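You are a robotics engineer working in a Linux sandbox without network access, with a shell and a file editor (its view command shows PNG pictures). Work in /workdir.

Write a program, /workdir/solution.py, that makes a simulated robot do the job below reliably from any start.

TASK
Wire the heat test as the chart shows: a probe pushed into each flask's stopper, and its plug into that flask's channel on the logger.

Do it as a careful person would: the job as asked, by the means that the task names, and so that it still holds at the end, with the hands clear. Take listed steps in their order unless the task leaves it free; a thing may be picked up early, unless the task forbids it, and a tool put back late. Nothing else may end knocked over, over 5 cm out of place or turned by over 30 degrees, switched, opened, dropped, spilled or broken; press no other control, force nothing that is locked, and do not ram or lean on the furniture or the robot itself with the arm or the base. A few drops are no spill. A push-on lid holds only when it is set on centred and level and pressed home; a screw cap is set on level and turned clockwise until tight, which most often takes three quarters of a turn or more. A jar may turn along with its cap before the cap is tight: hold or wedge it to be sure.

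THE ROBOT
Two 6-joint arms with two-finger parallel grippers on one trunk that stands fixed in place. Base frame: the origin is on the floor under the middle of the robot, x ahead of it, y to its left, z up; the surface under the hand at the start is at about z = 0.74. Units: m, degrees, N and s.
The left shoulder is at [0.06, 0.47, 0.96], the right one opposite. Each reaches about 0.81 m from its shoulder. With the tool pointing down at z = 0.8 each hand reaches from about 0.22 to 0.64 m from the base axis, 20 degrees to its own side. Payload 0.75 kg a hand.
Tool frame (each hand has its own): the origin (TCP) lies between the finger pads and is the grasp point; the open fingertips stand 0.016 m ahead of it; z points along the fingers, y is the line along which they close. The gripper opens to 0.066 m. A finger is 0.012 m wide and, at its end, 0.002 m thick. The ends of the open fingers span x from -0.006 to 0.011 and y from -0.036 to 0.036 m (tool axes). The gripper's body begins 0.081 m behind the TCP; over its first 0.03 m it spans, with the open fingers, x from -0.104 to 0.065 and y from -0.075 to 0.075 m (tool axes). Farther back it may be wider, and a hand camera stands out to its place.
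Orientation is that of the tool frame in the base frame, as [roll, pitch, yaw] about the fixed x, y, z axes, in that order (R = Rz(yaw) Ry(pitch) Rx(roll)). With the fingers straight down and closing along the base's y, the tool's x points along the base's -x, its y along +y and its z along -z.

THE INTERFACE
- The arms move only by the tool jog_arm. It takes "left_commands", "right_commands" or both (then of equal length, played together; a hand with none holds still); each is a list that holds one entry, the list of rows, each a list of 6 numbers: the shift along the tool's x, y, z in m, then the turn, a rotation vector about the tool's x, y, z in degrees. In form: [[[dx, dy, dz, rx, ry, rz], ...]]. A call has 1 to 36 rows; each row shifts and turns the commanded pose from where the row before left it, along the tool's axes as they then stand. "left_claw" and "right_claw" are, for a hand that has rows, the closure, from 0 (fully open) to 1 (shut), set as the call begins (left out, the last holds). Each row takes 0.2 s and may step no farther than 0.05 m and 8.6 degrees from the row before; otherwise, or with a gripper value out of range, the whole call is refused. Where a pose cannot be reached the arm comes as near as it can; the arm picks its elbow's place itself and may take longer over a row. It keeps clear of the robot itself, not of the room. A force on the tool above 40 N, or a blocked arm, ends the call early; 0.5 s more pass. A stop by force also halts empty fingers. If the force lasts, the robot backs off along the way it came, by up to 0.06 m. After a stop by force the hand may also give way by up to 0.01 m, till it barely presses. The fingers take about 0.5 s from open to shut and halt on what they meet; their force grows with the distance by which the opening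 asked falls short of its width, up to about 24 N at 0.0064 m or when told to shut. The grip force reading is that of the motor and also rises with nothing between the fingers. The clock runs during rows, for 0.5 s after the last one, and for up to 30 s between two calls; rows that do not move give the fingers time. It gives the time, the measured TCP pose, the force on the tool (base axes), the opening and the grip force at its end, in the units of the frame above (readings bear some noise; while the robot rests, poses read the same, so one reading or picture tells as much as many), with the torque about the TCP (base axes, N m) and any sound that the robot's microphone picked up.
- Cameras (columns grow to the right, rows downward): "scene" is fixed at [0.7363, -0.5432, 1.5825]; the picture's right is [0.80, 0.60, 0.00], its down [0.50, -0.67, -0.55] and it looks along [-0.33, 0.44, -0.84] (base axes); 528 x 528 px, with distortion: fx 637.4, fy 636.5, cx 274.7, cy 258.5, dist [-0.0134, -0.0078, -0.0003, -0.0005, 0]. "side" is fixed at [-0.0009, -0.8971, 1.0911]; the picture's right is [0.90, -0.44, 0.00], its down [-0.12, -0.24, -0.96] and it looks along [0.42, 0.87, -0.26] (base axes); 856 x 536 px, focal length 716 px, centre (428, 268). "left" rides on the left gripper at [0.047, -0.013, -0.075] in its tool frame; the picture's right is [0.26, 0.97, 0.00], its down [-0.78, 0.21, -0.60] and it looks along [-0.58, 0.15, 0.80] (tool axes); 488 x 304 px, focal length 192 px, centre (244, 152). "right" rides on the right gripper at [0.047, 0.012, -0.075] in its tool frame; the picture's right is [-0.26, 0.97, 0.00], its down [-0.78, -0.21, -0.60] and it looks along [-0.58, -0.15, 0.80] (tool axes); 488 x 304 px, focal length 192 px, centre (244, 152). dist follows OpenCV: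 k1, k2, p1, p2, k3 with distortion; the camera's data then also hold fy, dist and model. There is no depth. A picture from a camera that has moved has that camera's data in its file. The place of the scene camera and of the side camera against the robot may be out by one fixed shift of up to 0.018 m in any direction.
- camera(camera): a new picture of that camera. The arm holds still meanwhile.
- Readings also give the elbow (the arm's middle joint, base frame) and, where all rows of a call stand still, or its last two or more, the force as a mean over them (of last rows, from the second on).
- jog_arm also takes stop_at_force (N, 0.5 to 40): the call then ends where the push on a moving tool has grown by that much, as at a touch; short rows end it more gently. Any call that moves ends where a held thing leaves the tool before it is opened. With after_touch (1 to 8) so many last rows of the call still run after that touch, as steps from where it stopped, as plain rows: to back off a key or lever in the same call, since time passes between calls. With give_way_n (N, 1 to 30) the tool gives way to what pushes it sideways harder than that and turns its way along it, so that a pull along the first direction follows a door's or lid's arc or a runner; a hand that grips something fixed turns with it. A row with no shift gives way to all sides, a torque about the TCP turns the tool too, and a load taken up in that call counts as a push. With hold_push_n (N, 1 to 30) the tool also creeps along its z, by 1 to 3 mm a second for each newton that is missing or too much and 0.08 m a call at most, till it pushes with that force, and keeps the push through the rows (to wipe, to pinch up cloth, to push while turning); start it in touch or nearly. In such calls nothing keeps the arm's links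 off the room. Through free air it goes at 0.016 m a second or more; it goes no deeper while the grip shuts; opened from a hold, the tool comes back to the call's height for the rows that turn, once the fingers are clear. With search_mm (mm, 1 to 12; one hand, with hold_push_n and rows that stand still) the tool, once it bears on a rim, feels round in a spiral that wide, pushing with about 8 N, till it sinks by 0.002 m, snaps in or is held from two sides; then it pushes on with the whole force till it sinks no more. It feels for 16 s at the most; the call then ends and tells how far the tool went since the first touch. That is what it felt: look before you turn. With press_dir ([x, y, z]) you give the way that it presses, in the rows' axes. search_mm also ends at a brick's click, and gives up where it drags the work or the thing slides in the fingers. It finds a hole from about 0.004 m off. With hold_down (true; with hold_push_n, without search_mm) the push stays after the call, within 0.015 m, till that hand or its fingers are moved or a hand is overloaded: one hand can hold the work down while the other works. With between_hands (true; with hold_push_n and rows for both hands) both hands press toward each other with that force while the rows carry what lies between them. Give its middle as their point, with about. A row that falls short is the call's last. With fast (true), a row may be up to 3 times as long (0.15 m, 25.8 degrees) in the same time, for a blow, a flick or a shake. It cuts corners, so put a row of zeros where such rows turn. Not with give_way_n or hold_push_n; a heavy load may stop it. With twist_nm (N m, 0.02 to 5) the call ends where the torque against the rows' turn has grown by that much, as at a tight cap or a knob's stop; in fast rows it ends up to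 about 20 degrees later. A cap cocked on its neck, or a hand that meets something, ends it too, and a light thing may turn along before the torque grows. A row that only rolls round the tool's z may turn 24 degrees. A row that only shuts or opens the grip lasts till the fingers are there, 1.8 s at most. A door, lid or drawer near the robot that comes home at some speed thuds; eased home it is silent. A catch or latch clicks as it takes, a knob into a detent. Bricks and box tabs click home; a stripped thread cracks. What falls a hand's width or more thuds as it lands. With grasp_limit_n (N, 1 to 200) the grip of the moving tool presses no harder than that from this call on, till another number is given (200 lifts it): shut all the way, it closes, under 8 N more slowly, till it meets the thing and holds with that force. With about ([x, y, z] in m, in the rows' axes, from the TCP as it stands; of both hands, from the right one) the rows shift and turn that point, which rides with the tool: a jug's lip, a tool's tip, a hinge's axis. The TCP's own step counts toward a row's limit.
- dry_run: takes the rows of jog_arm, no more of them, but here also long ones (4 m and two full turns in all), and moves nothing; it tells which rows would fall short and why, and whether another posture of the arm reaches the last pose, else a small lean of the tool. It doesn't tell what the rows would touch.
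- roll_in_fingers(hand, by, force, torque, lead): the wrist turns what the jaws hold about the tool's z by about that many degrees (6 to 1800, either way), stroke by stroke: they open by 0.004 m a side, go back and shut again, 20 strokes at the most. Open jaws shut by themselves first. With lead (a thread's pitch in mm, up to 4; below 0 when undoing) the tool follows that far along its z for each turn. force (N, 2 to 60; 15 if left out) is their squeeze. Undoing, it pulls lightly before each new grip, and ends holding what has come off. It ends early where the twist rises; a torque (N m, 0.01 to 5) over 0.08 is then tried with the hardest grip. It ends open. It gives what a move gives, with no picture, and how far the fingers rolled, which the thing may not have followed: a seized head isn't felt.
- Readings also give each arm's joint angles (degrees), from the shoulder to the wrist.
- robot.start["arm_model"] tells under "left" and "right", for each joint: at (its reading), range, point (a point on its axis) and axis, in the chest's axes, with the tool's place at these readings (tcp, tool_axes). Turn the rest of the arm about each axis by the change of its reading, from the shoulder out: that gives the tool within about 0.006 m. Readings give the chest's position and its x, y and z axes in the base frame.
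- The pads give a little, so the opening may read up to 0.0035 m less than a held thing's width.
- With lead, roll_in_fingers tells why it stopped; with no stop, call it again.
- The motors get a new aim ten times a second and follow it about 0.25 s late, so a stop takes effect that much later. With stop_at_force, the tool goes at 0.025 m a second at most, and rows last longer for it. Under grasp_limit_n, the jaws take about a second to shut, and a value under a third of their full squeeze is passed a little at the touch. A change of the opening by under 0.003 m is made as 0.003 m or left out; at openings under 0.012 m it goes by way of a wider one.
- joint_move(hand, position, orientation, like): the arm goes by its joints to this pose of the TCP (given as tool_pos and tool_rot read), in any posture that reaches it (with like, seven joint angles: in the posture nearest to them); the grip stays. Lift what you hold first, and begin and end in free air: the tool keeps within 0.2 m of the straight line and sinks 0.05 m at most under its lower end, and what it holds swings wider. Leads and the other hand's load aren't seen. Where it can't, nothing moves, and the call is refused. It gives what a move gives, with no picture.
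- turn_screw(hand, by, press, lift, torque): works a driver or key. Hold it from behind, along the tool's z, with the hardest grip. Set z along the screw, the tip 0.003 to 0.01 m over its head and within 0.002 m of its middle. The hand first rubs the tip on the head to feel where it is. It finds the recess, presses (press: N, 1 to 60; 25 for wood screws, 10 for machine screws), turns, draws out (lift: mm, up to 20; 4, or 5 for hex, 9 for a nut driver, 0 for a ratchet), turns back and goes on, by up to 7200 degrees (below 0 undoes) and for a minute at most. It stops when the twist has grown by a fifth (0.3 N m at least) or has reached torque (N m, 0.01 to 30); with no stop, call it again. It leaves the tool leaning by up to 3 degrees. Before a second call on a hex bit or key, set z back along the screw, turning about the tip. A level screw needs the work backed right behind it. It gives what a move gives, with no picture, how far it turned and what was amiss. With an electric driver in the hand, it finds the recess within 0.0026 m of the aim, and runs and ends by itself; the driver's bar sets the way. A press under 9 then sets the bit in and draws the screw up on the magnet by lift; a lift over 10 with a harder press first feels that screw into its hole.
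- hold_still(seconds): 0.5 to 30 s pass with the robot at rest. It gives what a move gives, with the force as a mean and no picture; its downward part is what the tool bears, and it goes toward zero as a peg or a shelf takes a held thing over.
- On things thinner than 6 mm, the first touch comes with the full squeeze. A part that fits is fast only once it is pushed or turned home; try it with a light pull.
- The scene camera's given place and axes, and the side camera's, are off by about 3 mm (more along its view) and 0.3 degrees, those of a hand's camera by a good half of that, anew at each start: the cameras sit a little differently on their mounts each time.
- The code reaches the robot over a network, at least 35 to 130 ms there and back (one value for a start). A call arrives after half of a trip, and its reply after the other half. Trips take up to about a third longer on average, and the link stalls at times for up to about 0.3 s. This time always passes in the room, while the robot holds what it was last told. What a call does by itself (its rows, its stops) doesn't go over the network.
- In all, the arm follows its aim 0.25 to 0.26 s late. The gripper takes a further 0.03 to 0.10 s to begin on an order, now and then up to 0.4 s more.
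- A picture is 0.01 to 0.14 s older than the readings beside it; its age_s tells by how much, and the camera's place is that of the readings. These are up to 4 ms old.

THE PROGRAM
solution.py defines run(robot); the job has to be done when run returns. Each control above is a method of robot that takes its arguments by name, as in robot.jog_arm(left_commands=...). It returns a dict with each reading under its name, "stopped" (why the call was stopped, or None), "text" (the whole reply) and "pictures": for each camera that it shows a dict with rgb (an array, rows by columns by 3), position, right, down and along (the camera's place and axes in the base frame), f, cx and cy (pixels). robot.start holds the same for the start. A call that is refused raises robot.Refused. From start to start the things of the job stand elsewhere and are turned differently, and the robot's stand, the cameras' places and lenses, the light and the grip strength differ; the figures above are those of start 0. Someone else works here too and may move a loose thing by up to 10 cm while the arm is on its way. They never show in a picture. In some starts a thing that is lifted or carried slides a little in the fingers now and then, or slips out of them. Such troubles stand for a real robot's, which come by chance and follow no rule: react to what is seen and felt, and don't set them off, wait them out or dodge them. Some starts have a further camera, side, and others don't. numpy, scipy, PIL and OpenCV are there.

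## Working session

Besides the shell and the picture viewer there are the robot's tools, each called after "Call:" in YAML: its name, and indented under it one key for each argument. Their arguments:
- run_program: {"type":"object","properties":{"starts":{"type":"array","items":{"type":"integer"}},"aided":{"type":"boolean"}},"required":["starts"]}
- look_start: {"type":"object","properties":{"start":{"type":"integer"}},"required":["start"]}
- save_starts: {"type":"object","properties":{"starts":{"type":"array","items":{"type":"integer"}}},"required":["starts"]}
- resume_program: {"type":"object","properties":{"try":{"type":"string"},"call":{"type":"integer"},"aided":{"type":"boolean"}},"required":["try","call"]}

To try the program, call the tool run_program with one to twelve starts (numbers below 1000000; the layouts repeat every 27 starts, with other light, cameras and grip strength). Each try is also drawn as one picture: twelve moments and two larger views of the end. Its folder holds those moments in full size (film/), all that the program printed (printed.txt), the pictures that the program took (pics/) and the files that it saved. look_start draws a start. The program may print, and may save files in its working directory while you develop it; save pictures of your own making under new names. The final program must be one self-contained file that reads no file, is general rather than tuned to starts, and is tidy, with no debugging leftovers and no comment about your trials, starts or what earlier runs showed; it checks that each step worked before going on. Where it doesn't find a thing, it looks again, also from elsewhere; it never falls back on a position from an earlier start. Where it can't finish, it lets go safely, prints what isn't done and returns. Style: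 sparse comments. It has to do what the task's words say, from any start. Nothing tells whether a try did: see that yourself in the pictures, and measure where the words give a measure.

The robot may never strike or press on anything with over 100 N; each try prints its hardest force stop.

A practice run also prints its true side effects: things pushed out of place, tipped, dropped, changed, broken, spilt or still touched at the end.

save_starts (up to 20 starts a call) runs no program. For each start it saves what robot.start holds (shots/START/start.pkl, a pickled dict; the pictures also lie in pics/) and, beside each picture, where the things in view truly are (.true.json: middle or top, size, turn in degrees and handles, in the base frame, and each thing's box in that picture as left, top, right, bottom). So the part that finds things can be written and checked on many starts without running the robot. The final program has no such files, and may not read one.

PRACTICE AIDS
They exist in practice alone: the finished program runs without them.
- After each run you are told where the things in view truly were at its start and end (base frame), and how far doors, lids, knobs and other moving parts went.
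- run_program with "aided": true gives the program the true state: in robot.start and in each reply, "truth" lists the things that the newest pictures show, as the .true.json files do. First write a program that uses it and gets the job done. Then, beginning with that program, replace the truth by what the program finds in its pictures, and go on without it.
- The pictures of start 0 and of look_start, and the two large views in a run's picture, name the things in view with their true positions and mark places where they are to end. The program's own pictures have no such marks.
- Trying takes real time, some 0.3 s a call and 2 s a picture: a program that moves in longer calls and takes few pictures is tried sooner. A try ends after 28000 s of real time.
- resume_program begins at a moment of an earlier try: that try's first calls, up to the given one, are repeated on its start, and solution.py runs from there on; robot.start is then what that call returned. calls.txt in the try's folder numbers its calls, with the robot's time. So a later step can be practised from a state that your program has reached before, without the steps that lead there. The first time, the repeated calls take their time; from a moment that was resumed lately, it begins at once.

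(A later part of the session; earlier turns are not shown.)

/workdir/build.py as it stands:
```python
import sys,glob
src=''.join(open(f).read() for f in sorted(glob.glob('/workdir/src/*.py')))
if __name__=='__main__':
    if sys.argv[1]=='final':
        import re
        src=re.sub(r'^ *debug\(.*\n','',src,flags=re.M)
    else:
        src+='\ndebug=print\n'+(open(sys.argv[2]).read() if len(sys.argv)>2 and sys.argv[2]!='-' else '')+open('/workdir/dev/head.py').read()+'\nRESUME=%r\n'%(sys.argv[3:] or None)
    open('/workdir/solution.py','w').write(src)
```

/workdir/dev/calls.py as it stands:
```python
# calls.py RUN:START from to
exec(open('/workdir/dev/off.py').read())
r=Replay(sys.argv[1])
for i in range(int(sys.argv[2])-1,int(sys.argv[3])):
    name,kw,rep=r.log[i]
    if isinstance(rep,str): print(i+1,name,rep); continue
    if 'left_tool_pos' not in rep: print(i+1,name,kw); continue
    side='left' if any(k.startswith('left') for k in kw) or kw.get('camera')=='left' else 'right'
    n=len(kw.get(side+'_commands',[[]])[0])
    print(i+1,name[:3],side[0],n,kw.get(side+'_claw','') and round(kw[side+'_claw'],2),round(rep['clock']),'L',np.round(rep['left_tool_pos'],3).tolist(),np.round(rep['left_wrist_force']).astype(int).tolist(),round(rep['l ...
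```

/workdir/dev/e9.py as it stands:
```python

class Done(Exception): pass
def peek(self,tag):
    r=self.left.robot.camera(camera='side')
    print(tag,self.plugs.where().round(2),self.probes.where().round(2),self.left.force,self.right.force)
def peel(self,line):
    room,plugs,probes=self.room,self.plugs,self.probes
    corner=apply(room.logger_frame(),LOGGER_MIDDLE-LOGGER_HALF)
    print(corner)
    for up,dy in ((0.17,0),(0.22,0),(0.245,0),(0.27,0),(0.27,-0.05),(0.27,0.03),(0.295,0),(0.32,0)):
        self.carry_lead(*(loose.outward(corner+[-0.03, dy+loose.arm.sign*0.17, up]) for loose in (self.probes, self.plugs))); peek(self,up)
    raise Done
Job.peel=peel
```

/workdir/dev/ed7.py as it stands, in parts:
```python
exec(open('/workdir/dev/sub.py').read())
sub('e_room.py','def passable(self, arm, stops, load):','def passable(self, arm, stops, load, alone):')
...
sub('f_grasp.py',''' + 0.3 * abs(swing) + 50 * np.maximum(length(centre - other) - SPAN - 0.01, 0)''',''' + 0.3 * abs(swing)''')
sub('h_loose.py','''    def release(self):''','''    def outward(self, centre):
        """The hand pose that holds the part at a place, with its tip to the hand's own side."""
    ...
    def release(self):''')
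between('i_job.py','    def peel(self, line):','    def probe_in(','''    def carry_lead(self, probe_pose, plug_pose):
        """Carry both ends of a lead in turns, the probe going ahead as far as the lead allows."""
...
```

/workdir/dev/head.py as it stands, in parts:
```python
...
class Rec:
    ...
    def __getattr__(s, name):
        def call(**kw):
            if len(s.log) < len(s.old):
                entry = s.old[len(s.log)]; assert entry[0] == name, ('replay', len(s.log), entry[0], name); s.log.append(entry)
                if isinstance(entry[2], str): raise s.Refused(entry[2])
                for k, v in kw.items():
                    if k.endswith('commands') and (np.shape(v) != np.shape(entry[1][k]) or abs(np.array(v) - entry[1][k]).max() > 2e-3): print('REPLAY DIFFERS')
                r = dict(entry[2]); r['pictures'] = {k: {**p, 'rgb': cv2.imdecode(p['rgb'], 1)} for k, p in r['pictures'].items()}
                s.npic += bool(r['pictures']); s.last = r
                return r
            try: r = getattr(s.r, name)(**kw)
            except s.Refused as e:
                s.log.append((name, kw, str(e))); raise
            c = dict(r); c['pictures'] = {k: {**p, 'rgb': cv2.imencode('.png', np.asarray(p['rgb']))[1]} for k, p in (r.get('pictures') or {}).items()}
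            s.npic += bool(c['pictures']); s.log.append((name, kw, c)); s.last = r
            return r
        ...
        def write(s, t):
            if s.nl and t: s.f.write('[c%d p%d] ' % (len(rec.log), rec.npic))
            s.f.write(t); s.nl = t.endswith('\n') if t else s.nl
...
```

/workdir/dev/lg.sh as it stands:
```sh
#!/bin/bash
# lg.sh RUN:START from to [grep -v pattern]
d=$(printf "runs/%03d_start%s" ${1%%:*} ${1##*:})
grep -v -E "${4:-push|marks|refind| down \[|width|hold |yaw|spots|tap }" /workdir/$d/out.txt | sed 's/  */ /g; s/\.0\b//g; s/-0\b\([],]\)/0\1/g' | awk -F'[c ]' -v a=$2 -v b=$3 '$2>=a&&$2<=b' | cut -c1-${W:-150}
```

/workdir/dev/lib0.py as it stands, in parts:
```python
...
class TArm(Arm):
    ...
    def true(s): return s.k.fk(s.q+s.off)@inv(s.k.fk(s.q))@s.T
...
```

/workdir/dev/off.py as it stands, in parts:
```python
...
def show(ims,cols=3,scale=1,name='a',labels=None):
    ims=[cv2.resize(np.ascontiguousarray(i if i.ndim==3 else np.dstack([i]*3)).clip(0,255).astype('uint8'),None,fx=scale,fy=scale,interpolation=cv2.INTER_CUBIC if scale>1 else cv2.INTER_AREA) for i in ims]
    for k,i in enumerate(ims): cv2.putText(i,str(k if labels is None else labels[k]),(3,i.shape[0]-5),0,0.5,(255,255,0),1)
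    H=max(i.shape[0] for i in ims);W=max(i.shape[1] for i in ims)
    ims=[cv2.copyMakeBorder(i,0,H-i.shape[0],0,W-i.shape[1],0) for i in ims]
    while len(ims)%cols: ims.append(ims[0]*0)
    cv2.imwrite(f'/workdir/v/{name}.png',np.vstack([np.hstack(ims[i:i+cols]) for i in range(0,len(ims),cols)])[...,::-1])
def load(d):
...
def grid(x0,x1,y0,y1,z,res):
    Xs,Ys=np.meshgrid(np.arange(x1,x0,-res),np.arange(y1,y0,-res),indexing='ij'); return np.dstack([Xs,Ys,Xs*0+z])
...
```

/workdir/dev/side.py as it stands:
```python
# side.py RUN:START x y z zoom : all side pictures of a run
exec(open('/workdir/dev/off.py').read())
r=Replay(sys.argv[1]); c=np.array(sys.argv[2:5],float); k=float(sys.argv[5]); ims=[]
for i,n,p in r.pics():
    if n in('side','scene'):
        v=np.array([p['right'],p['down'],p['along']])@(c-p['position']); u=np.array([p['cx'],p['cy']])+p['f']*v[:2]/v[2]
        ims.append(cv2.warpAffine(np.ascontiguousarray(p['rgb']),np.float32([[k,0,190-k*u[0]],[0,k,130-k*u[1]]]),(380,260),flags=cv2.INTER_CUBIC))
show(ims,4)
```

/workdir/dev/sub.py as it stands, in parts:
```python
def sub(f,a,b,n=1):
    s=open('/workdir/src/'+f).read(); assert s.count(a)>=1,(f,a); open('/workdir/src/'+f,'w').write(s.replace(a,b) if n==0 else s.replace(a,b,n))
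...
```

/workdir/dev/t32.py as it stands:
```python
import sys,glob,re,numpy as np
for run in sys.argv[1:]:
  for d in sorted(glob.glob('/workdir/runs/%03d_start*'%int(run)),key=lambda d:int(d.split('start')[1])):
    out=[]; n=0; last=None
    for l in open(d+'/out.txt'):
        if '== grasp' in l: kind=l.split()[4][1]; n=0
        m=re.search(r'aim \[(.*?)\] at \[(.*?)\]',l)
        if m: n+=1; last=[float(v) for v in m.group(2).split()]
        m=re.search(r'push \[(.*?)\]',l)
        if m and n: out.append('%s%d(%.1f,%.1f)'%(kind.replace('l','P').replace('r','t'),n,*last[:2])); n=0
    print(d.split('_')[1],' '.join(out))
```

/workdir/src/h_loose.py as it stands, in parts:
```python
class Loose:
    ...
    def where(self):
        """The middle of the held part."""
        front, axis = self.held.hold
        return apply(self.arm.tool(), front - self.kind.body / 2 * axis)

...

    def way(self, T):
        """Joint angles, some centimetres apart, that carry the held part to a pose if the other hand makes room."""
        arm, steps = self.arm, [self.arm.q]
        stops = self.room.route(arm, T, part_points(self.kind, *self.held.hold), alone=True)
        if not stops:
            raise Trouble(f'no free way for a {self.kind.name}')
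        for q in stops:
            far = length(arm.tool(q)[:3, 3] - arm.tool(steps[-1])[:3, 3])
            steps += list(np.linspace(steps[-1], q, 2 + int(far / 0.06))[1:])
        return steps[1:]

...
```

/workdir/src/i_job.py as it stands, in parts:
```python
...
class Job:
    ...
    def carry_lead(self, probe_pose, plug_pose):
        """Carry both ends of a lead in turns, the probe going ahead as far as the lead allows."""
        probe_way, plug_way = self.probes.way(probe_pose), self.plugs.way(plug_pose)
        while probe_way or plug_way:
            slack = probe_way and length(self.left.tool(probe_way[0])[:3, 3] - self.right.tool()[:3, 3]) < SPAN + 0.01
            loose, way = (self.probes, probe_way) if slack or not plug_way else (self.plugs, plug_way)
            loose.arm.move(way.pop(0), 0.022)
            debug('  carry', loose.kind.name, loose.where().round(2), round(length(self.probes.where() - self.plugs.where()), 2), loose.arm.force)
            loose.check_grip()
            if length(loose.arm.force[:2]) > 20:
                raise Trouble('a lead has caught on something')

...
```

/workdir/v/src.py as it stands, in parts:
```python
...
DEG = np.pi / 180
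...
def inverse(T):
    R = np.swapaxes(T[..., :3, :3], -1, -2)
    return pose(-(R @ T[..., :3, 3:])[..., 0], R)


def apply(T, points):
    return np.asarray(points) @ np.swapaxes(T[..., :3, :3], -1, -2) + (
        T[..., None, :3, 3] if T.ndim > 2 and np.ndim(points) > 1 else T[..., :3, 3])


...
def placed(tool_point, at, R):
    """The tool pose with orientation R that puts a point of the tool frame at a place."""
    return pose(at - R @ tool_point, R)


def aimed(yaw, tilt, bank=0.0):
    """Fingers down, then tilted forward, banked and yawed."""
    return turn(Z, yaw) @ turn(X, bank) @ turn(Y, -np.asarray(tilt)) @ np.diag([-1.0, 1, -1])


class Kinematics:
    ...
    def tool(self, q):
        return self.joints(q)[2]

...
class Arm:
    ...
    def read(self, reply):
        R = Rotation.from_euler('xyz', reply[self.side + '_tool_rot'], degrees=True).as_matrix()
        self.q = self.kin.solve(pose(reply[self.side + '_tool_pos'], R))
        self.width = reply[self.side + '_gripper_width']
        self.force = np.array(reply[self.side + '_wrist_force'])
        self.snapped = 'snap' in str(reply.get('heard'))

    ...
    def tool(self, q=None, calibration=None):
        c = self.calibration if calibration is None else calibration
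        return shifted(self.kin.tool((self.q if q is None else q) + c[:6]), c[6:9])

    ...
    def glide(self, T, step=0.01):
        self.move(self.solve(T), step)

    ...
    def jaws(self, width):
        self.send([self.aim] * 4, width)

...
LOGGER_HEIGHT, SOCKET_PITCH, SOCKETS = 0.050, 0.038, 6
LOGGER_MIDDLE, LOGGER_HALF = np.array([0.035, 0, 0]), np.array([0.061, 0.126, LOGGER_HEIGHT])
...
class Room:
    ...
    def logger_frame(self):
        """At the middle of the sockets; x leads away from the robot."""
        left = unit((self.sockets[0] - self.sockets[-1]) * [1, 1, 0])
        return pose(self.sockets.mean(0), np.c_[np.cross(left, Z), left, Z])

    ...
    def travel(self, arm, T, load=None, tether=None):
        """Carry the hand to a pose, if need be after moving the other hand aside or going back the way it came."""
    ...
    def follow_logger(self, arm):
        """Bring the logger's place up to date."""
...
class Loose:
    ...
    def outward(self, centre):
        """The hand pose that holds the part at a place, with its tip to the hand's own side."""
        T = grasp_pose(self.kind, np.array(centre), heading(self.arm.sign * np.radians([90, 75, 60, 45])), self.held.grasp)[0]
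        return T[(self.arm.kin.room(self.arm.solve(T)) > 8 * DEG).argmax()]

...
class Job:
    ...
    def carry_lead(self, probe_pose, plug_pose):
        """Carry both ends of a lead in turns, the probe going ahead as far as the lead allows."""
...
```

```bash
cd /workdir && dev/lg.sh 27:5 111 175 'carry|File|^.{12} ' | grep -v "\^"; python3 dev/side.py 27:5 0.45 -0.2 0.8 1.3
```

```text
[c116 p41] Trying again with the plug for socket 1: a lead has caught on something.
[c116 p41] lay probe 3 [0.32 0.08] [0.5 0.87] 0.52
[c121 p41] lay plug 4 [ 0.48 -0.34] [ 0.87 -0.5 ] True
[c131 p43] scan probe 2 looks; {0: [-1, -1], 1: [-1, -2], 2: [-1, -2], 3: [-23, 19], 4: [-1, -2]} 5
[c134 p44] logger 0.86 [-22. -10.] -4
[c136 p45] scan plug 1 looks; {0: [0, 0], 1: [2, 0], 2: [0, 0], 3: [0, 0], 4: [5, -3]} 5
[c136 p45] plans 6 6
[c136 p45] == grasp plug 4 [ 0.4854 -0.3432] [ 0.97 -0.22] [41. 0. 0.]
[c139 p46] refind (array([-1.9, 0.8, 0. ]), np.float64(0.2), np.float64(2))
[c141 p47] refind (array([0.1, 0.2, 0. ]), np.float64(0), np.float64(2.4))
[c143 p47] down [ 0.2 0.6 -0.8] [-3.3 -0.9 3.6]
[c144 p47] width 0.0134
[c147 p48] pin 0 0 2.83
[c147 p48] marks [[-32.5, 0], [-0.5, 0], [11.25, -0.25]] 8.7
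[c147 p48] hold [-2.5 0.1 -0.2] [ 0.5 -0.6] 0.5 0.4 True
[c147 p48] yaw 5 slack [24.] gap [0.0096]
[c152 p50] scan probe 2 looks; {0: [0, 0], 1: [0, 0], 2: [0, 0], 3: [-1, -1], 4: [0, 0]} 5
[c152 p50] == grasp probe 3 [0.2958 0.0983] [0.1 1. ] [20. 0. 0.]
[c155 p51] refind (array([1.2, 1. , 0. ]), np.float64(2), np.float64(2))
[c157 p52] refind (array([0.2, 0.2, 0. ]), np.float64(0.1), np.float64(2.4))
[c161 p52] down [ 1.8 -1.7 0.2] [ 4.2 -6. -2. ]
[c162 p52] width 0.0134
[c163 p52] Trying again with the plug for socket 1: no free way for a probe.
[c163 p52] lay probe 3 [0.32 0.12] [0.26 0.97] 0.51
[c168 p52] lay plug 4 [ 0.48 -0.34] [ 0.97 -0.26] TrueTraceback (most recent call last):
  File "/workdir/dev/side.py", line 8, in <module>
    show(ims,4)
    ~~~~^^^^^^^
  File "<string>", line 25, in show
ValueError: max() iterable argument is empty
```

View /workdir/v/a.png

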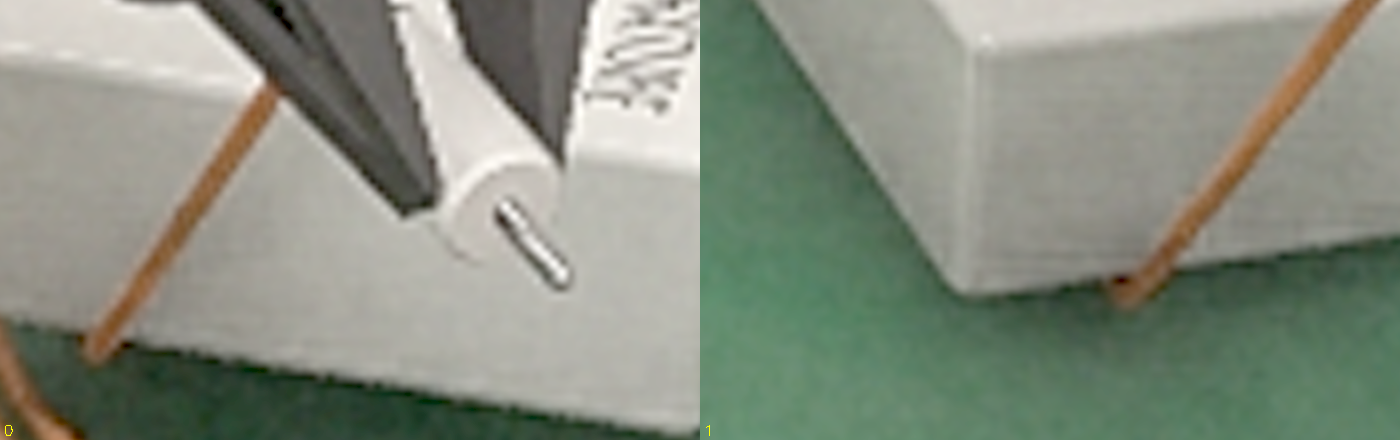

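```bash
cd /workdir; dev/lg.sh 27:5 111 116 'File'; python3 dev/calls.py 27:5 111 117
```

```text
[c111 p41] [ 0.4603 -0.255 0.7391]
[c112 p41] carry plug [ 0.45 -0.39 0.87] 0.62 [ 1.7 6.8 -10.2]
[c113 p41] carry plug [ 0.43 -0.41 0.9 ] 0.64 [ 2.1 8.7 -10.8]
[c114 p41] carry probe [0.44 0.21 0.8 ] 0.63 [ 4.7 -10.7 -3.9]
[c115 p41] carry probe [0.4 0.24 0.83] 0.65 [ 5.3 -15.2 -4.5]
[c116 p41] carry probe [0.36 0.26 0.86] 0.67 [ 5.7 -20.8 -5.1]
[c116 p41] Trying again with the plug for socket 1: a lead has caught on something.
[c116 p41] lay probe 3 [0.32 0.08] [0.5 0.87] 0.52
111 jog l 3  194 L [0.473, 0.21, 0.77] [4, -4, -6] 12.6 R [0.473, -0.37, 0.853] [3, 3, -4] 12.6  
112 jog r 3  226 L [0.47, 0.206, 0.774] [0, -5, -2] 12.6 R [0.449, -0.383, 0.876] [2, 7, -10] 12.6  
113 jog r 3  227 L [0.466, 0.2, 0.774] [0, -6, -2] 12.6 R [0.423, -0.399, 0.908] [2, 9, -11] 12.9  
114 jog l 3  228 L [0.43, 0.21, 0.813] [5, -11, -4] 12.6 R [0.423, -0.399, 0.908] [2, 11, -11] 12.6  
115 jog l 3  229 L [0.394, 0.232, 0.844] [5, -15, -4] 12.6 R [0.422, -0.395, 0.908] [3, 14, -10] 12.6  
116 jog l 3  230 L [0.354, 0.257, 0.87] [6, -21, -5] 12.6 R [0.419, -0.383, 0.908] [1, 19, -10] 12.6  
117 jog l 11  234 L [0.298, 0.099, 0.788] [-2, 3, 3] 12.6 R [0.426, -0.41, 0.912] [4, 5, -8] 12.6  
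```

```bash
cd /workdir && cat > dev/ed8.py <<'E'
exec(open('/workdir/dev/sub.py').read())
sub('h_loose.py','def way(self, T):','def way(self, T, tether):')
sub('h_loose.py','*self.held.hold), alone=True)','*self.held.hold), tether, alone=True)')
sub('i_job.py','self.probes.way(probe_pose), self.plugs.way(plug_pose)','self.probes.way(probe_pose, plug_pose[:3, 3]), self.plugs.way(plug_pose, self.probes.where())')
s=open('/workdir/dev/head.py').read()
s=s.replace("        def call(**kw):\n","        def call(**kw):\n            assert len(s.log) < globals().get('CAP', 1500), 'cap'\n")
open('/workdir/dev/head.py','w').write(s)
E
python3 dev/ed8.py; cat >> dev/e9.py <<'E'
CAP=200
Job.persist=lambda s,w,step,*a: step(*a)
E
python3 build.py dev dev/e9.py 025_start5 111
```

```text
(no output)
```

Call:
resume_program:
  try: "runs/025_start5"
  call: 111
  aided: true

```text
start 5: the program ran to its end; ended at 244 s after 20 calls; force stops 0; side effects: heat lead probe is still touched; heat lead plug is still touched; picture: runs/028_start5/film.png
truly, at the start (base frame, m): probe lead middle [0.262, 0.08, 0.743]; temperature probe middle [0.262, 0.424, 0.747], turned 0.0 degrees; logger plug middle [0.257, -0.243, 0.747], turned 180.0 degrees; probe lead middle [0.284, -0.027, 0.743]; temperature probe middle [0.301, 0.305, 0.747], turned -3.0 degrees; logger plug middle [0.266, -0.337, 0.747], turned 177.0 degrees; probe lead middle [0.361, 0.045, 0.743]; temperature probe middle [0.361, 0.389, 0.747], turned 0.0 degrees; logger plug middle [0.359, -0.278, 0.747], turned 180.0 degrees; probe lead middle [0.402, 0.071, 0.743]; temperature probe middle [0.4, 0.403, 0.747], turned 0.0 degrees; logger plug middle [0.399, -0.24, 0.747], turned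 180.0 degrees; probe lead middle [0.485, -0.004, 0.742]; temperature probe middle [0.459, 0.339, 0.747], turned 4.0 degrees; logger plug middle [0.502, -0.327, 0.747], turned -176.0 degrees; test flask middle [0.545, 0.218, 0.839], turned -90.0 degrees
truly, at the end (base frame, m): probe lead middle [0.262, 0.08, 0.743]; temperature probe middle [0.262, 0.424, 0.747], turned 0.0 degrees; logger plug middle [0.257, -0.243, 0.747], turned 180.0 degrees; probe lead middle [0.284, -0.027, 0.743]; temperature probe middle [0.301, 0.305, 0.747], turned -3.0 degrees; logger plug middle [0.266, -0.337, 0.747], turned 177.0 degrees; probe lead middle [0.361, 0.045, 0.743]; temperature probe middle [0.361, 0.389, 0.747], turned 0.0 degrees; logger plug middle [0.359, -0.278, 0.747], turned 180.0 degrees; probe lead middle [0.402, 0.071, 0.743]; temperature probe middle [0.4, 0.403, 0.747], turned 0.0 degrees; logger plug middle [0.399, -0.24, 0.747], turned 180.0 degrees; probe lead middle [0.449, -0.239, 0.877]; temperature probe middle [0.448, -0.068, 1.0], turned -45.0 degrees; logger plug middle [0.432, -0.416, 1.012], turned 155.0 degrees; temperature logger middle [0.538, -0.137, 0.781], turned -100.0 degrees
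[c131 p45] Traceback (most recent call last):
```

```bash
cd /workdir; dev/lg.sh 28:5 111 175 'carry|File|^.{12} ' | grep -v "\^"; tail -3 runs/028_start5/out.txt; python3 dev/side.py 28:5 0.45 -0.2 0.8 1.3
```

```text
[c121 p42] 0.17 [ 0.43 -0.41 0.9 ] [ 0.43 -0.08 0.9 ] [-5. 11.3 -1.3] [ 2. 10.9 -12.2]
[c125 p43] 0.22 [ 0.43 -0.43 0.96] [ 0.43 -0.08 0.95] [ 5.9 -12.5 0.6] [ 2.6 3.9 -8.1]
[c128 p44] 0.245 [ 0.43 -0.43 0.99] [ 0.43 -0.08 0.98] [-2.9 4. -2.3] [ 2.8 3.1 -9.3]
[c131 p45] 0.27 [ 0.43 -0.42 1.01] [ 0.43 -0.09 0.99] [ 5.5 -8.2 -2.5] [ 3.1 4.3 -9.8]
[c131 p45] Traceback (most recent call last):
[c131 p45] 
    raise Trouble(f'no free way for a {self.kind.name}')
<run_path>.Trouble: no free way for a probe
[c131 p45] 
```

View /workdir/v/a.png

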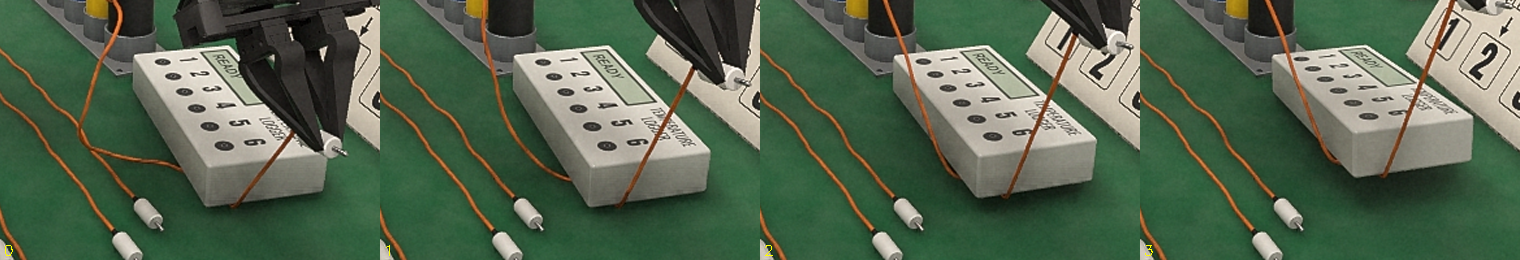

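```bash
cd /workdir && cat > dev/e9.py <<'E'

class Done(Exception): pass
def peek(self,tag):
    r=self.left.robot.camera(camera='side')
    print(tag,self.plugs.where().round(2),self.probes.where().round(2),self.left.force,self.right.force)
def peel(self,line):
    room,plugs,probes=self.room,self.plugs,self.probes
    corner=apply(room.logger_frame(),LOGGER_MIDDLE-LOGGER_HALF)
    self.carry_lead(*(loose.outward(corner+[-0.06, loose.arm.sign*0.18, 0.17]) for loose in (self.probes, self.plugs))); peek(self,0)
    def to(loose,up,dx=-0.06): loose.arm.glide(loose.outward(corner+[dx, loose.arm.sign*0.18, up]),0.015)
    to(probes,0.235);to(plugs,0.235); peek(self,1)
    for k in range(3):
        a,b=(probes,plugs)
        for a,b in ((probes,plugs),(plugs,probes)):
            to(a,0.17); to(b,0.29); peek(self,k)
    raise Done
Job.peel=peel
CAP=200
Job.persist=lambda s,w,step,*a: step(*a)
E
python3 build.py dev dev/e9.py 025_start5 111
```

```text
(no output)
```

Call:
resume_program:
  try: "runs/025_start5"
  call: 111
  aided: true

```text
start 5: the program ran to its end; ended at 250 s after 20 calls; force stops 0; side effects: heat lead probe is still touched; heat lead plug is still touched; picture: runs/029_start5/film.png
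truly, at the start (base frame, m): probe lead middle [0.262, 0.08, 0.743]; temperature probe middle [0.262, 0.424, 0.747], turned 0.0 degrees; logger plug middle [0.257, -0.243, 0.747], turned 180.0 degrees; probe lead middle [0.284, -0.027, 0.743]; temperature probe middle [0.301, 0.305, 0.747], turned -3.0 degrees; logger plug middle [0.266, -0.337, 0.747], turned 177.0 degrees; probe lead middle [0.361, 0.045, 0.743]; temperature probe middle [0.361, 0.389, 0.747], turned 0.0 degrees; logger plug middle [0.359, -0.278, 0.747], turned 180.0 degrees; probe lead middle [0.402, 0.071, 0.743]; temperature probe middle [0.4, 0.403, 0.747], turned 0.0 degrees; logger plug middle [0.399, -0.24, 0.747], turned 180.0 degrees; probe lead middle [0.485, -0.004, 0.742]; temperature probe middle [0.459, 0.339, 0.747], turned 4.0 degrees; logger plug middle [0.502, -0.327, 0.747], turned -176.0 degrees; test flask middle [0.545, 0.218, 0.839], turned -90.0 degrees
truly, at the end (base frame, m): probe lead middle [0.262, 0.08, 0.743]; temperature probe middle [0.262, 0.424, 0.747], turned 0.0 degrees; logger plug middle [0.257, -0.243, 0.747], turned 180.0 degrees; probe lead middle [0.284, -0.027, 0.743]; temperature probe middle [0.301, 0.305, 0.747], turned -3.0 degrees; logger plug middle [0.266, -0.337, 0.747], turned 177.0 degrees; probe lead middle [0.361, 0.045, 0.743]; temperature probe middle [0.361, 0.389, 0.747], turned 0.0 degrees; logger plug middle [0.359, -0.278, 0.747], turned 180.0 degrees; probe lead middle [0.402, 0.071, 0.743]; temperature probe middle [0.4, 0.403, 0.747], turned 0.0 degrees; logger plug middle [0.399, -0.24, 0.747], turned 180.0 degrees; probe lead middle [0.432, -0.231, 0.827]; temperature probe middle [0.412, -0.058, 0.976], turned -30.0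 degrees; logger plug middle [0.406, -0.43, 0.909], turned 141.0 degrees; temperature logger middle [0.51, -0.131, 0.765], turned -113.0 degrees
[c131 p44] Traceback (most recent call last):
```

```bash
cd /workdir; dev/lg.sh 29:5 111 175 'carry|File|^.{12} ' | grep -v "\^"; tail -3 runs/029_start5/out.txt; python3 dev/side.py 29:5 0.45 -0.2 0.8 1.3
```

```text
[c131 p44] Traceback (most recent call last):
[c131 p44] 
    raise Trouble(f'the {self.side} arm was held back')
<run_path>.Trouble: the left arm was held back
[c131 p44] 
```

View /workdir/v/a.png

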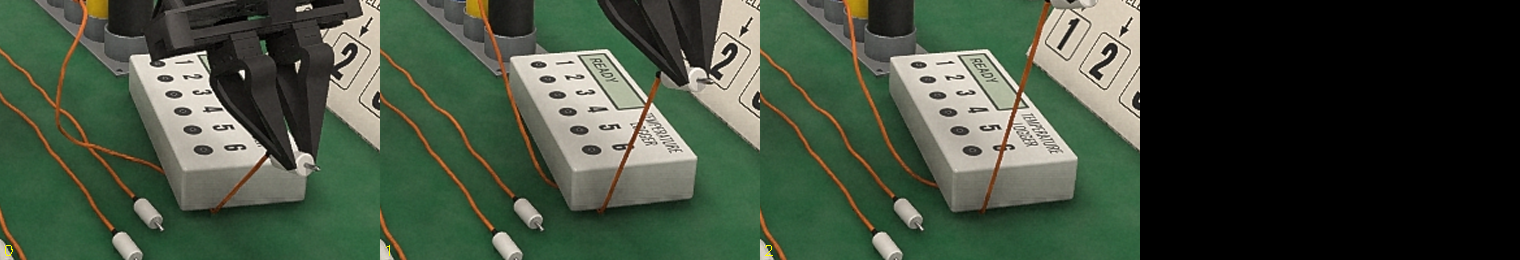

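```bash
cd /workdir && cat > dev/e9.py <<'E'

class Done(Exception): pass
def peek(self,tag):
    r=self.left.robot.camera(camera='side')
    print(tag,apply(inverse(self.room.logger_frame()),apply(self.right.tool(),0.016*Z)).round(3),self.right.force)
def wire(self):
    room,arm=self.room,self.right
    frame=room.logger_frame()
    def at(ahead,up): return frame@placed(0.016*Z,np.array([-0.026+ahead,-0.05,up-LOGGER_HEIGHT]),aimed(0,40*DEG))
    arm.jaws(0)
    room.travel(arm,at(-0.02,0.06))
    for a,u in ((-0.012,0.016),(0,0.016),(0.008,0.026),(0.016,0.036),(0.03,0.038),(0.042,0.038),(0.044,0.018),(0.01,0.04)):
        arm.glide(at(a,u),0.006); peek(self,(a,u))
    room.follow_logger(arm)
Job.wire=wire
CAP=200
E
python3 build.py dev dev/e9.py 025_start5 56
```

```text
(no output)
```

Call:
resume_program:
  try: "runs/025_start5"
  call: 56
  aided: true

```text
start 5: the program ran to its end; ended at 131 s after 23 calls; force stops 0; side effects: none; picture: runs/030_start5/film.png
truly, at the start (base frame, m): probe lead middle [0.262, 0.08, 0.743]; temperature probe middle [0.262, 0.424, 0.747], turned 0.0 degrees; logger plug middle [0.257, -0.243, 0.747], turned 180.0 degrees; probe lead middle [0.284, -0.027, 0.743]; temperature probe middle [0.301, 0.305, 0.747], turned -3.0 degrees; logger plug middle [0.266, -0.337, 0.747], turned 177.0 degrees; probe lead middle [0.361, 0.045, 0.743]; temperature probe middle [0.361, 0.389, 0.747], turned 0.0 degrees; logger plug middle [0.359, -0.278, 0.747], turned 180.0 degrees; probe lead middle [0.402, 0.071, 0.743]; temperature probe middle [0.4, 0.403, 0.747], turned 0.0 degrees; logger plug middle [0.399, -0.24, 0.747], turned 180.0 degrees; probe lead middle [0.485, -0.004, 0.742]; temperature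 probe middle [0.459, 0.339, 0.747], turned 4.0 degrees; logger plug middle [0.502, -0.327, 0.747], turned -176.0 degrees; test flask middle [0.545, 0.218, 0.839], turned -90.0 degrees
truly, at the end (base frame, m): probe lead middle [0.262, 0.08, 0.743]; temperature probe middle [0.262, 0.424, 0.747], turned 0.0 degrees; logger plug middle [0.257, -0.243, 0.747], turned 180.0 degrees; probe lead middle [0.284, -0.027, 0.743]; temperature probe middle [0.301, 0.305, 0.747], turned -3.0 degrees; logger plug middle [0.266, -0.337, 0.747], turned 177.0 degrees; probe lead middle [0.361, 0.045, 0.743]; temperature probe middle [0.361, 0.389, 0.747], turned 0.0 degrees; logger plug middle [0.359, -0.278, 0.747], turned 180.0 degrees; probe lead middle [0.402, 0.071, 0.743]; temperature probe middle [0.4, 0.403, 0.747], turned 0.0 degrees; logger plug middle [0.399, -0.24, 0.747], turned 180.0 degrees; probe lead middle [0.506, -0.033, 0.742]; temperature probe middle [0.463, 0.308, 0.748], turned -177.0 degrees; logger plug middle [0.531, -0.339, 0.748], turned -34.0 degrees; temperature logger middle [0.578, -0.151, 0.765], turned -81.0 degrees
[c79 p35] All leads are wired as the chart shows.
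```

```bash
cd /workdir; dev/lg.sh 30:5 57 175 'carry|File' | grep -v "\^"; python3 dev/side.py 30:5 0.49 -0.21 0.77 1.8
```

```text
[c60 p27] (-0.012, 0.016) [-0.039 -0.048 -0.034] [-2.6 -3.3 3.1]
[c62 p28] (0, 0.016) [-0.03 -0.045 -0.034] [-7.7 -4.1 2.3]
[c64 p29] (0.008, 0.026) [-0.025 -0.045 -0.028] [-4.9 1.5 -3.6]
[c66 p30] (0.016, 0.036) [-0.009 -0.054 -0.016] [-5.7 -0.2 -5. ]
[c68 p31] (0.03, 0.038) [ 0.005 -0.051 -0.01 ] [-11.5 -3.7 2.9]
[c70 p32] (0.042, 0.038) [ 0.018 -0.052 -0.013] [-9.7 -4.3 2.1]
[c72 p33] (0.044, 0.018) [ 0.019 -0.051 -0.032] [-10.2 -3.8 3.6]
[c74 p34] (0.01, 0.04) [-0.012 -0.052 -0.011] [ 4.9 4.2 -3.7]
[c79 p35] logger 0.87 [38. -8.] 18
[c79 p35] All leads are wired as the chart shows.
```

View /workdir/v/a.png

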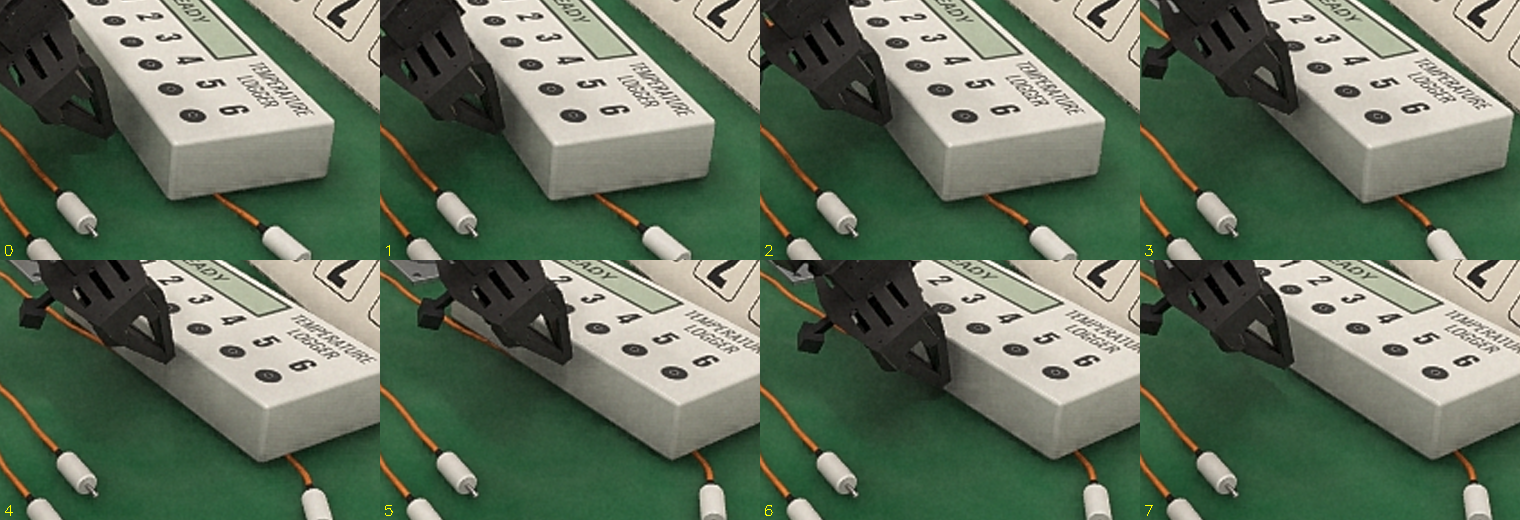

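```bash
cd /workdir && cat > /tmp/a.py <<'E'
import json,glob,numpy as np,os
for st in range(27):
    things={}
    for f in glob.glob(f'/workdir/shots/{st}/pics/*.true.json'):
        t=[v for v in json.load(open(f)).values() if isinstance(v,list)][0]
        for o in t: things[(o['name'],tuple(o.get('centre',o.get('top',[]))))]=o
    L=[o for o in things.values() if o['name']=='temperature logger']
    P=[np.array(o['centre']) for o in things.values() if o['name']=='temperature probe']; G=[np.array(o['centre']) for o in things.values() if o['name']=='logger plug']; D=[np.array(o['centre']) for o in things.values() if o['name']=='probe lead']
    if not L: print(st,'no logger; farthest plug',max(G,key=lambda g:g[0]) if G else None, 'probe',max(P,key=lambda g:g[0]) if P else None); continue
    L=L[0]; a=np.radians(L['yaw']+90); R=np.array([[np.cos(a),-np.sin(a)],[np.sin(a),np.cos(a)]]); out=[]
    for d in D:
        p,g=min(((p,g) for p in P for g in G),key=lambda pg:np.linalg.norm((pg[0]+pg[1])/2-d-[0,0.01,0]))
        p,g=((v[:2]-L['centre'][:2])@R for v in (p,g))
        out.append([round(float(np.interp(y,[g[1],p[1]],[g[0],p[0]])+0.06),3) for y in (-0.11,0.11)])
    print(st,L['centre'][:2],L['yaw'],max(out,key=max),len(D))
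E
python3 /tmp/a.py
```

```text
0 no logger; farthest plug [ 0.397 -0.369  0.747] probe [0.46  0.187 0.747]
1 no logger; farthest plug [ 0.435 -0.234  0.747] probe [0.485 0.431 0.747]
2 no logger; farthest plug [ 0.508 -0.293  0.748] probe [0.477 0.374 0.747]
3 no logger; farthest plug [ 0.443 -0.198  0.747] probe [0.468 0.343 0.747]
4 no logger; farthest plug [ 0.446 -0.254  0.747] probe [0.46  0.413 0.747]
5 no logger; farthest plug [ 0.502 -0.327  0.747] probe [0.459 0.339 0.747]
6 no logger; farthest plug [ 0.397 -0.219  0.747] probe [0.471 0.334 0.747]
7 [0.504, -0.046] -87.0 [-0.101, -0.082] 5
8 no logger; farthest plug [ 0.442 -0.341  0.747] probe [0.472 0.325 0.747]
9 [0.553, -0.098] -86.0 [-0.048, -0.023] 5
10 no logger; farthest plug [ 0.437 -0.314  0.747] probe [0.388 0.352 0.747]
11 no logger; farthest plug [ 0.506 -0.336  0.747] probe [0.461 0.33  0.747]
12 no logger; farthest plug [ 0.408 -0.285  0.747] probe [0.434 0.381 0.747]
13 no logger; farthest plug [ 0.478 -0.327  0.747] probe [0.463 0.34  0.747]
14 no logger; farthest plug [ 0.464 -0.325  0.747] probe [0.425 0.382 0.747]
15 no logger; farthest plug [ 0.453 -0.264  0.747] probe [0.466 0.403 0.747]
16 no logger; farthest plug [ 0.446 -0.338  0.747] probe [0.467 0.329 0.747]
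17 no logger; farthest plug [ 0.411 -0.402  0.747] probe [0.476 0.262 0.747]
18 [0.488, -0.107] -88.0 [-0.0, 0.006] 5
19 no logger; farthest plug [ 0.356 -0.362  0.747] probe [0.416 0.303 0.747]
20 no logger; farthest plug [ 0.497 -0.496  0.747] probe [0.532 0.146 0.747]
21 no logger; farthest plug [ 0.387 -0.331  0.747] probe [0.387 0.336 0.747]
22 no logger; farthest plug [ 0.385 -0.231  0.747] probe [0.42  0.267 0.747]
23 no logger; farthest plug [ 0.406 -0.239  0.748] probe [0.443 0.427 0.747]
24 no logger; farthest plug [ 0.4   -0.267  0.747] probe [0.435 0.399 0.747]
25 no logger; farthest plug [ 0.427 -0.305  0.747] probe [0.491 0.496 0.747]
26 no logger; farthest plug [ 0.427 -0.442  0.747] probe [0.434 0.225 0.747]
```

```bash
cd /workdir && cat > /tmp/a.py <<'E'
exec(open('/workdir/dev/off.py').read())
ims=[]
for st in range(27):
    p=pickle.load(open(f'/workdir/shots/{st}/start.pkl','rb'))['pictures']['scene']
    P=grid(0.30,0.70,-0.52,0.16,0.745,0.0022)
    v=(P-p['position'])@np.array([p['right'],p['down'],p['along']]).T
    u=(np.array([p['cx'],p['cy']])+p['f']*v[...,:2]/v[...,2:]).astype(np.float32)
    ims.append(cv2.remap(np.ascontiguousarray(p['rgb']),u,None,cv2.INTER_CUBIC))
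show(ims,5)
E
python3 /tmp/a.py
```

```text
(no output)
```

View /workdir/v/a.png

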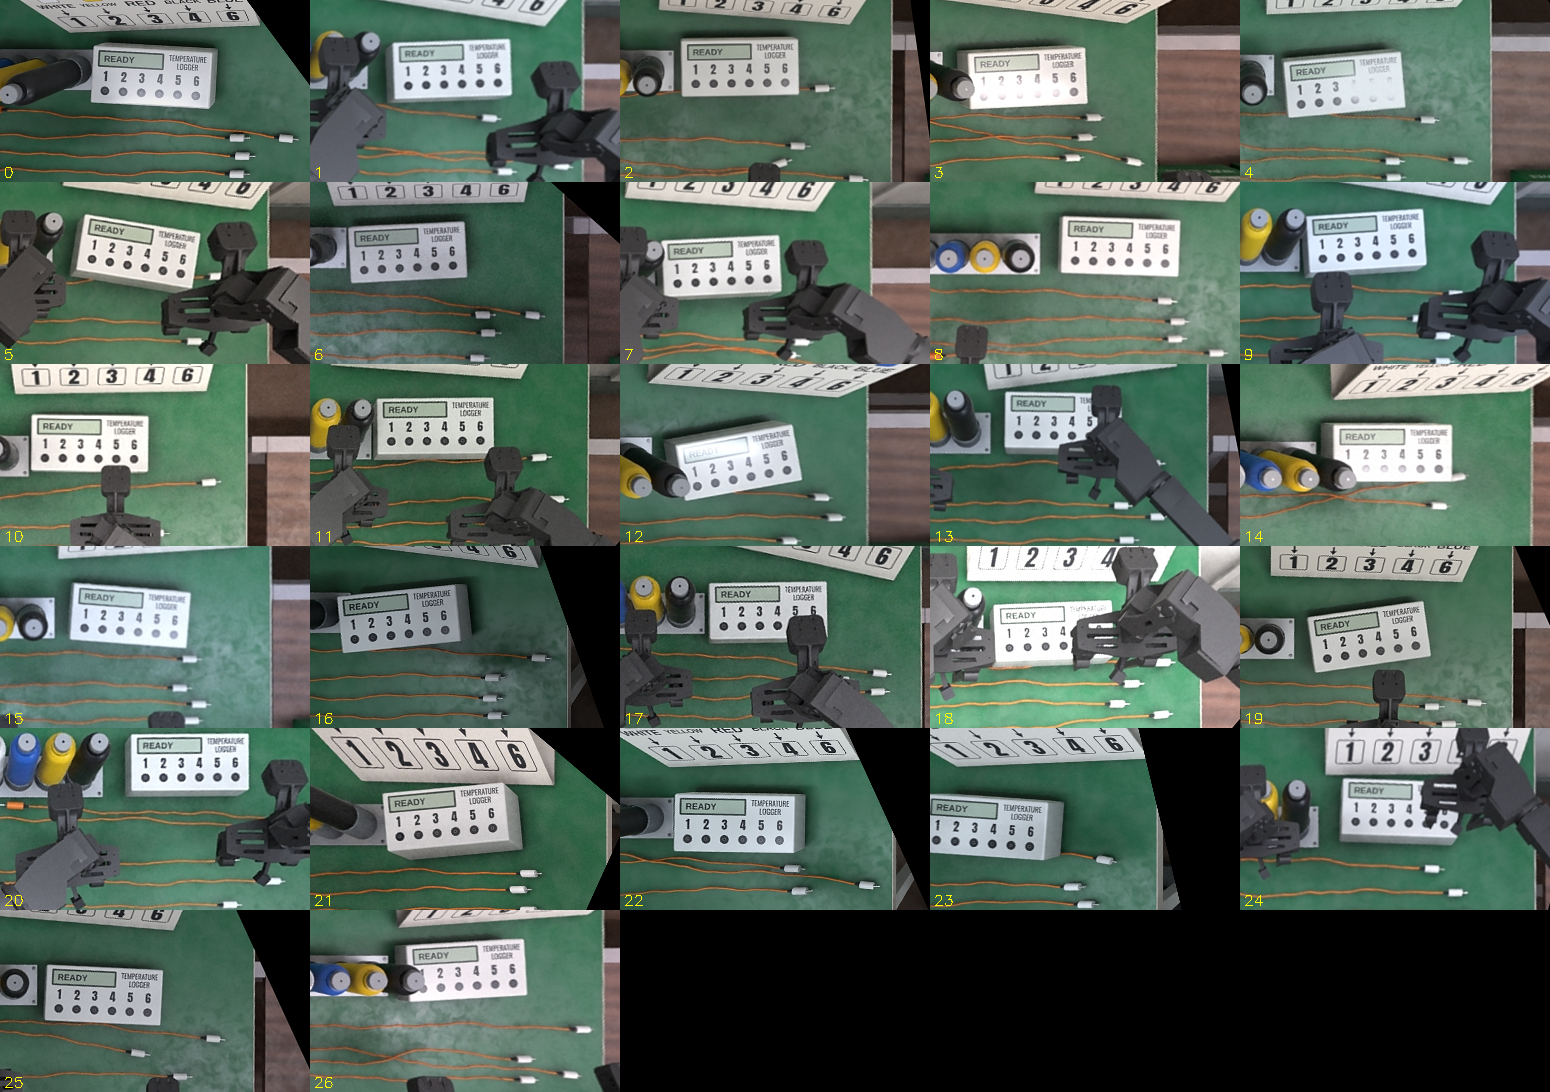

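```bash
cd /workdir && ls runs | tr '\n' ' '; cat > /tmp/a.py <<'E'
import json,glob,numpy as np,os,pickle
done=set()
for d in sorted(glob.glob('/workdir/runs/*_start*'),key=lambda d:(int(d.split('start')[1]),d)):
    st=int(d.split('start')[1])
    if st in done or not os.path.exists(d+'/rec.pkl') or os.path.getsize(d+'/rec.pkl')>9e7: continue
    start,log=pickle.load(open(d+'/rec.pkl','rb'))
    things={}
    for name,kw,rep in log[:56]:
        for o in (rep.get('truth') or []) if isinstance(rep,dict) else []: things[(o['name'],tuple(np.round(o.get('centre',[0]),2)))]=o
    L=[o for o in things.values() if o['name']=='temperature logger']
    if not L: continue
    done.add(st)
    P=[np.array(o['centre']) for o in things.values() if o['name']=='temperature probe']; G=[np.array(o['centre']) for o in things.values() if o['name']=='logger plug']; D=[np.array(o['centre']) for o in things.values() if o['name']=='probe lead']
    L=L[0]; a=np.radians(L['yaw']+90); R=np.array([[np.cos(a),-np.sin(a)],[np.sin(a),np.cos(a)]]); out=[]
    for c in D:
        p,g=min(((p,g) for p in P for g in G),key=lambda pg:np.linalg.norm((pg[0]+pg[1])/2-c-[0,0.01,0]))
        p,g=((v[:2]-L['centre'][:2])@R for v in (p,g))
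        out.append([round(float(np.interp(y,[g[1],p[1]],[g[0],p[0]])+0.06),3) for y in (-0.11,0.11)])
    print(st,d[14:17],L['centre'][:2],L['yaw'],'depth right,left',max(out,key=max))
E
python3 /tmp/a.py
```

```text
003_start0 004_start0 005_start21 006_start21 007_start21 008_start21 009_start0 009_start10 009_start20 009_start3 010_start21 011_start15 012_start15 013_start15 014_start15 015_start15 016_start15 017_start15 018_start15 019_start15 020_start0 020_start10 020_start20 020_start3 021_start20 022_start10 022_start20 022_start3 022_start7 023_start1 023_start11 023_start2 023_start3 023_start4 023_start5 023_start6 023_start7 023_start8 023_start9 024_start1 024_start5 024_start7 025_start2 025_start23 025_start5 025_start7 026_start5 027_start5 028_start5 029_start5 030_start5 0 020 [0.54, -0.197] -93.0 depth right,left [-0.061, -0.052]
1 023 [0.533, -0.133] -88.0 depth right,left [-0.041, -0.019]
2 023 [0.558, -0.108] -89.0 depth right,left [0.005, -0.002]
3 009 [0.538, -0.025] -87.0 depth right,left [-0.042, -0.035]
4 023 [0.532, -0.062] -85.0 depth right,left [-0.034, -0.01]
5 023 [0.542, -0.136] -99.0 depth right,left [0.031, -0.018]
6 023 [0.538, -0.055] -87.0 depth right,left [-0.069, -0.033]
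7 022 [0.504, -0.046] -87.0 depth right,left [-0.101, -0.082]
8 023 [0.563, -0.233] -92.0 depth right,left [-0.057, -0.055]
9 023 [0.553, -0.098] -86.0 depth right,left [-0.048, -0.023]
10 009 [0.52, -0.05] -91.0 depth right,left [-0.033, -0.053]
11 023 [0.56, -0.095] -89.0 depth right,left [-0.005, -0.016]
15 011 [0.553, -0.125] -95.0 depth right,left [-0.03, -0.045]
20 009 [0.611, -0.241] -90.0 depth right,left [-0.046, -0.034]
23 025 [0.482, -0.019] -94.0 depth right,left [-0.002, -0.005]
```

```bash
cd /workdir && X='push|chamfer|tap|aim|marks|pin |hold \[|refind|down \[|width|spots|lead on|mouth|carry|logger 0|yaw|hold out'; dev/lg.sh 25:7 205 330 "$X"; echo; dev/lg.sh 25:2 385 440 "$X"; echo; dev/lg.sh 25:23 515 560 "$X"; python3 dev/t32.py 25
```

```text
[c261 p62] seat True 0
[c261 p62] lay probe 4 [0.34 0.38] [0.26 0.97] 0.4
[c269 p63] scan probe 1 looks; {0: [-1, 0], 1: [-1, 0], 2: [-2, 19], 3: [0, 0], 4: [-2, 4]} 5
[c278 p67] scan plug 3 looks; {2: [95, 296], 3: [0, 0], 4: [0, 0]} 3
[c278 p67] plans None 54
[c278 p67] == grasp plug 2 [0.4157 0.0836] [-0.89 -0.45] [-20. 10. -12.]
[c287 p69] lay plug 2 [ 0.38 -0.08] [ 0.71 -0.71] True
[c296 p70] scan plug 1 looks; {2: [2, -10], 3: [0, 1], 4: [0, 3]} 3
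[c296 p70] Trying again with the plug for socket 3: a plug lies where it cannot be gripped.
[c298 p71] scan probe 1 looks; {0: [1, 0], 1: [0, 0], 2: [0, 2], 3: [0, 0], 4: [0, 1]} 5
[c302 p73] scan plug 1 looks; {2: [-1, -1], 3: [0, -3], 4: [0, -5]} 3
[c302 p73] plans None 8
[c302 p73] == grasp plug 2 [ 0.3811 -0.091 ] [-0.24 -0.97] [20. 0. 0.]
[c313 p75] lay plug 2 [ 0.38 -0.1 ] [ 0.71 -0.71] True
[c321 p76] scan plug 1 looks; {2: [9, -3], 3: [0, 3], 4: [0, 3]} 3
[c321 p76] == grasp plug 2 [ 0.3886 -0.1032] [ 0.1 -1. ] [38. -8. 0.]

[c390 p83] scan plug 2 looks; {0: [-1, -1], 2: [66, 103]} 2
[c390 p83] plans None 9
[c390 p83] == grasp plug 2 [ 0.4112 -0.0923] [-0.53 -0.85] [0. 0. 0.]
[c399 p85] lay plug 2 [ 0.42 -0.1 ] [ 0.71 -0.71] True
[c407 p86] scan plug 1 looks; {0: [0, 2], 2: [3, -13]} 2
[c407 p86] Trying again with the plug for socket 4: a plug lies where it cannot be gripped.
[c436 p100] scan probe 14 looks; {0: [0, -1], 1: [-5, 3], 2: [2, 1], 3: [111, -299], 4: [0, 0]} 5
[c440 p102] scan plug 1 looks; {0: [0, -2], 2: [0, 0]} 2
[c440 p102] plans None 9
[c440 p102] == grasp plug 2 [ 0.4223 -0.1132] [-0.33 -0.94] [0. 0. 0.]

[c522 p120] partner {1: 4, 2: 2, 0: 1, 3: 0, 4: 3}
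[c528 p123] scan probe 2 looks; {0: [-1, 0], 1: [0, 0], 2: [0, 0], 3: [2, -27], 4: [0, 0]} 5
[c528 p123] == grasp probe 3 [0.2272 0.4854] [0. 1.] [ 0. -10. 0.]
[c538 p125] Trying again with the plug for socket 6: the fingers did not close on a probe alone.
[c540 p125] lay plug 4 [ 0.24 -0.14] [-0.5 -0.87] True
[c556 p130] scan probe 5 looks; {0: [0, -1], 1: [2, 0], 2: [-1, 0], 3: [-1, -2], 4: [0, -2]} 5
start2 t1(0.0,-1.4) t1(0.3,-1.2) t1(-0.3,-0.7) t1(-0.2,-1.3) t1(-0.0,-0.5)
start5 
start7 t1(0.1,-0.6) t1(0.9,-0.4) t1(0.6,-0.5) t1(1.3,-1.0) t1(0.6,-0.0)
start23 t1(0.5,-0.5) t1(-0.8,-0.6) t1(-0.7,-0.8) t1(-0.5,-0.7) t1(0.1,-0.1)
```

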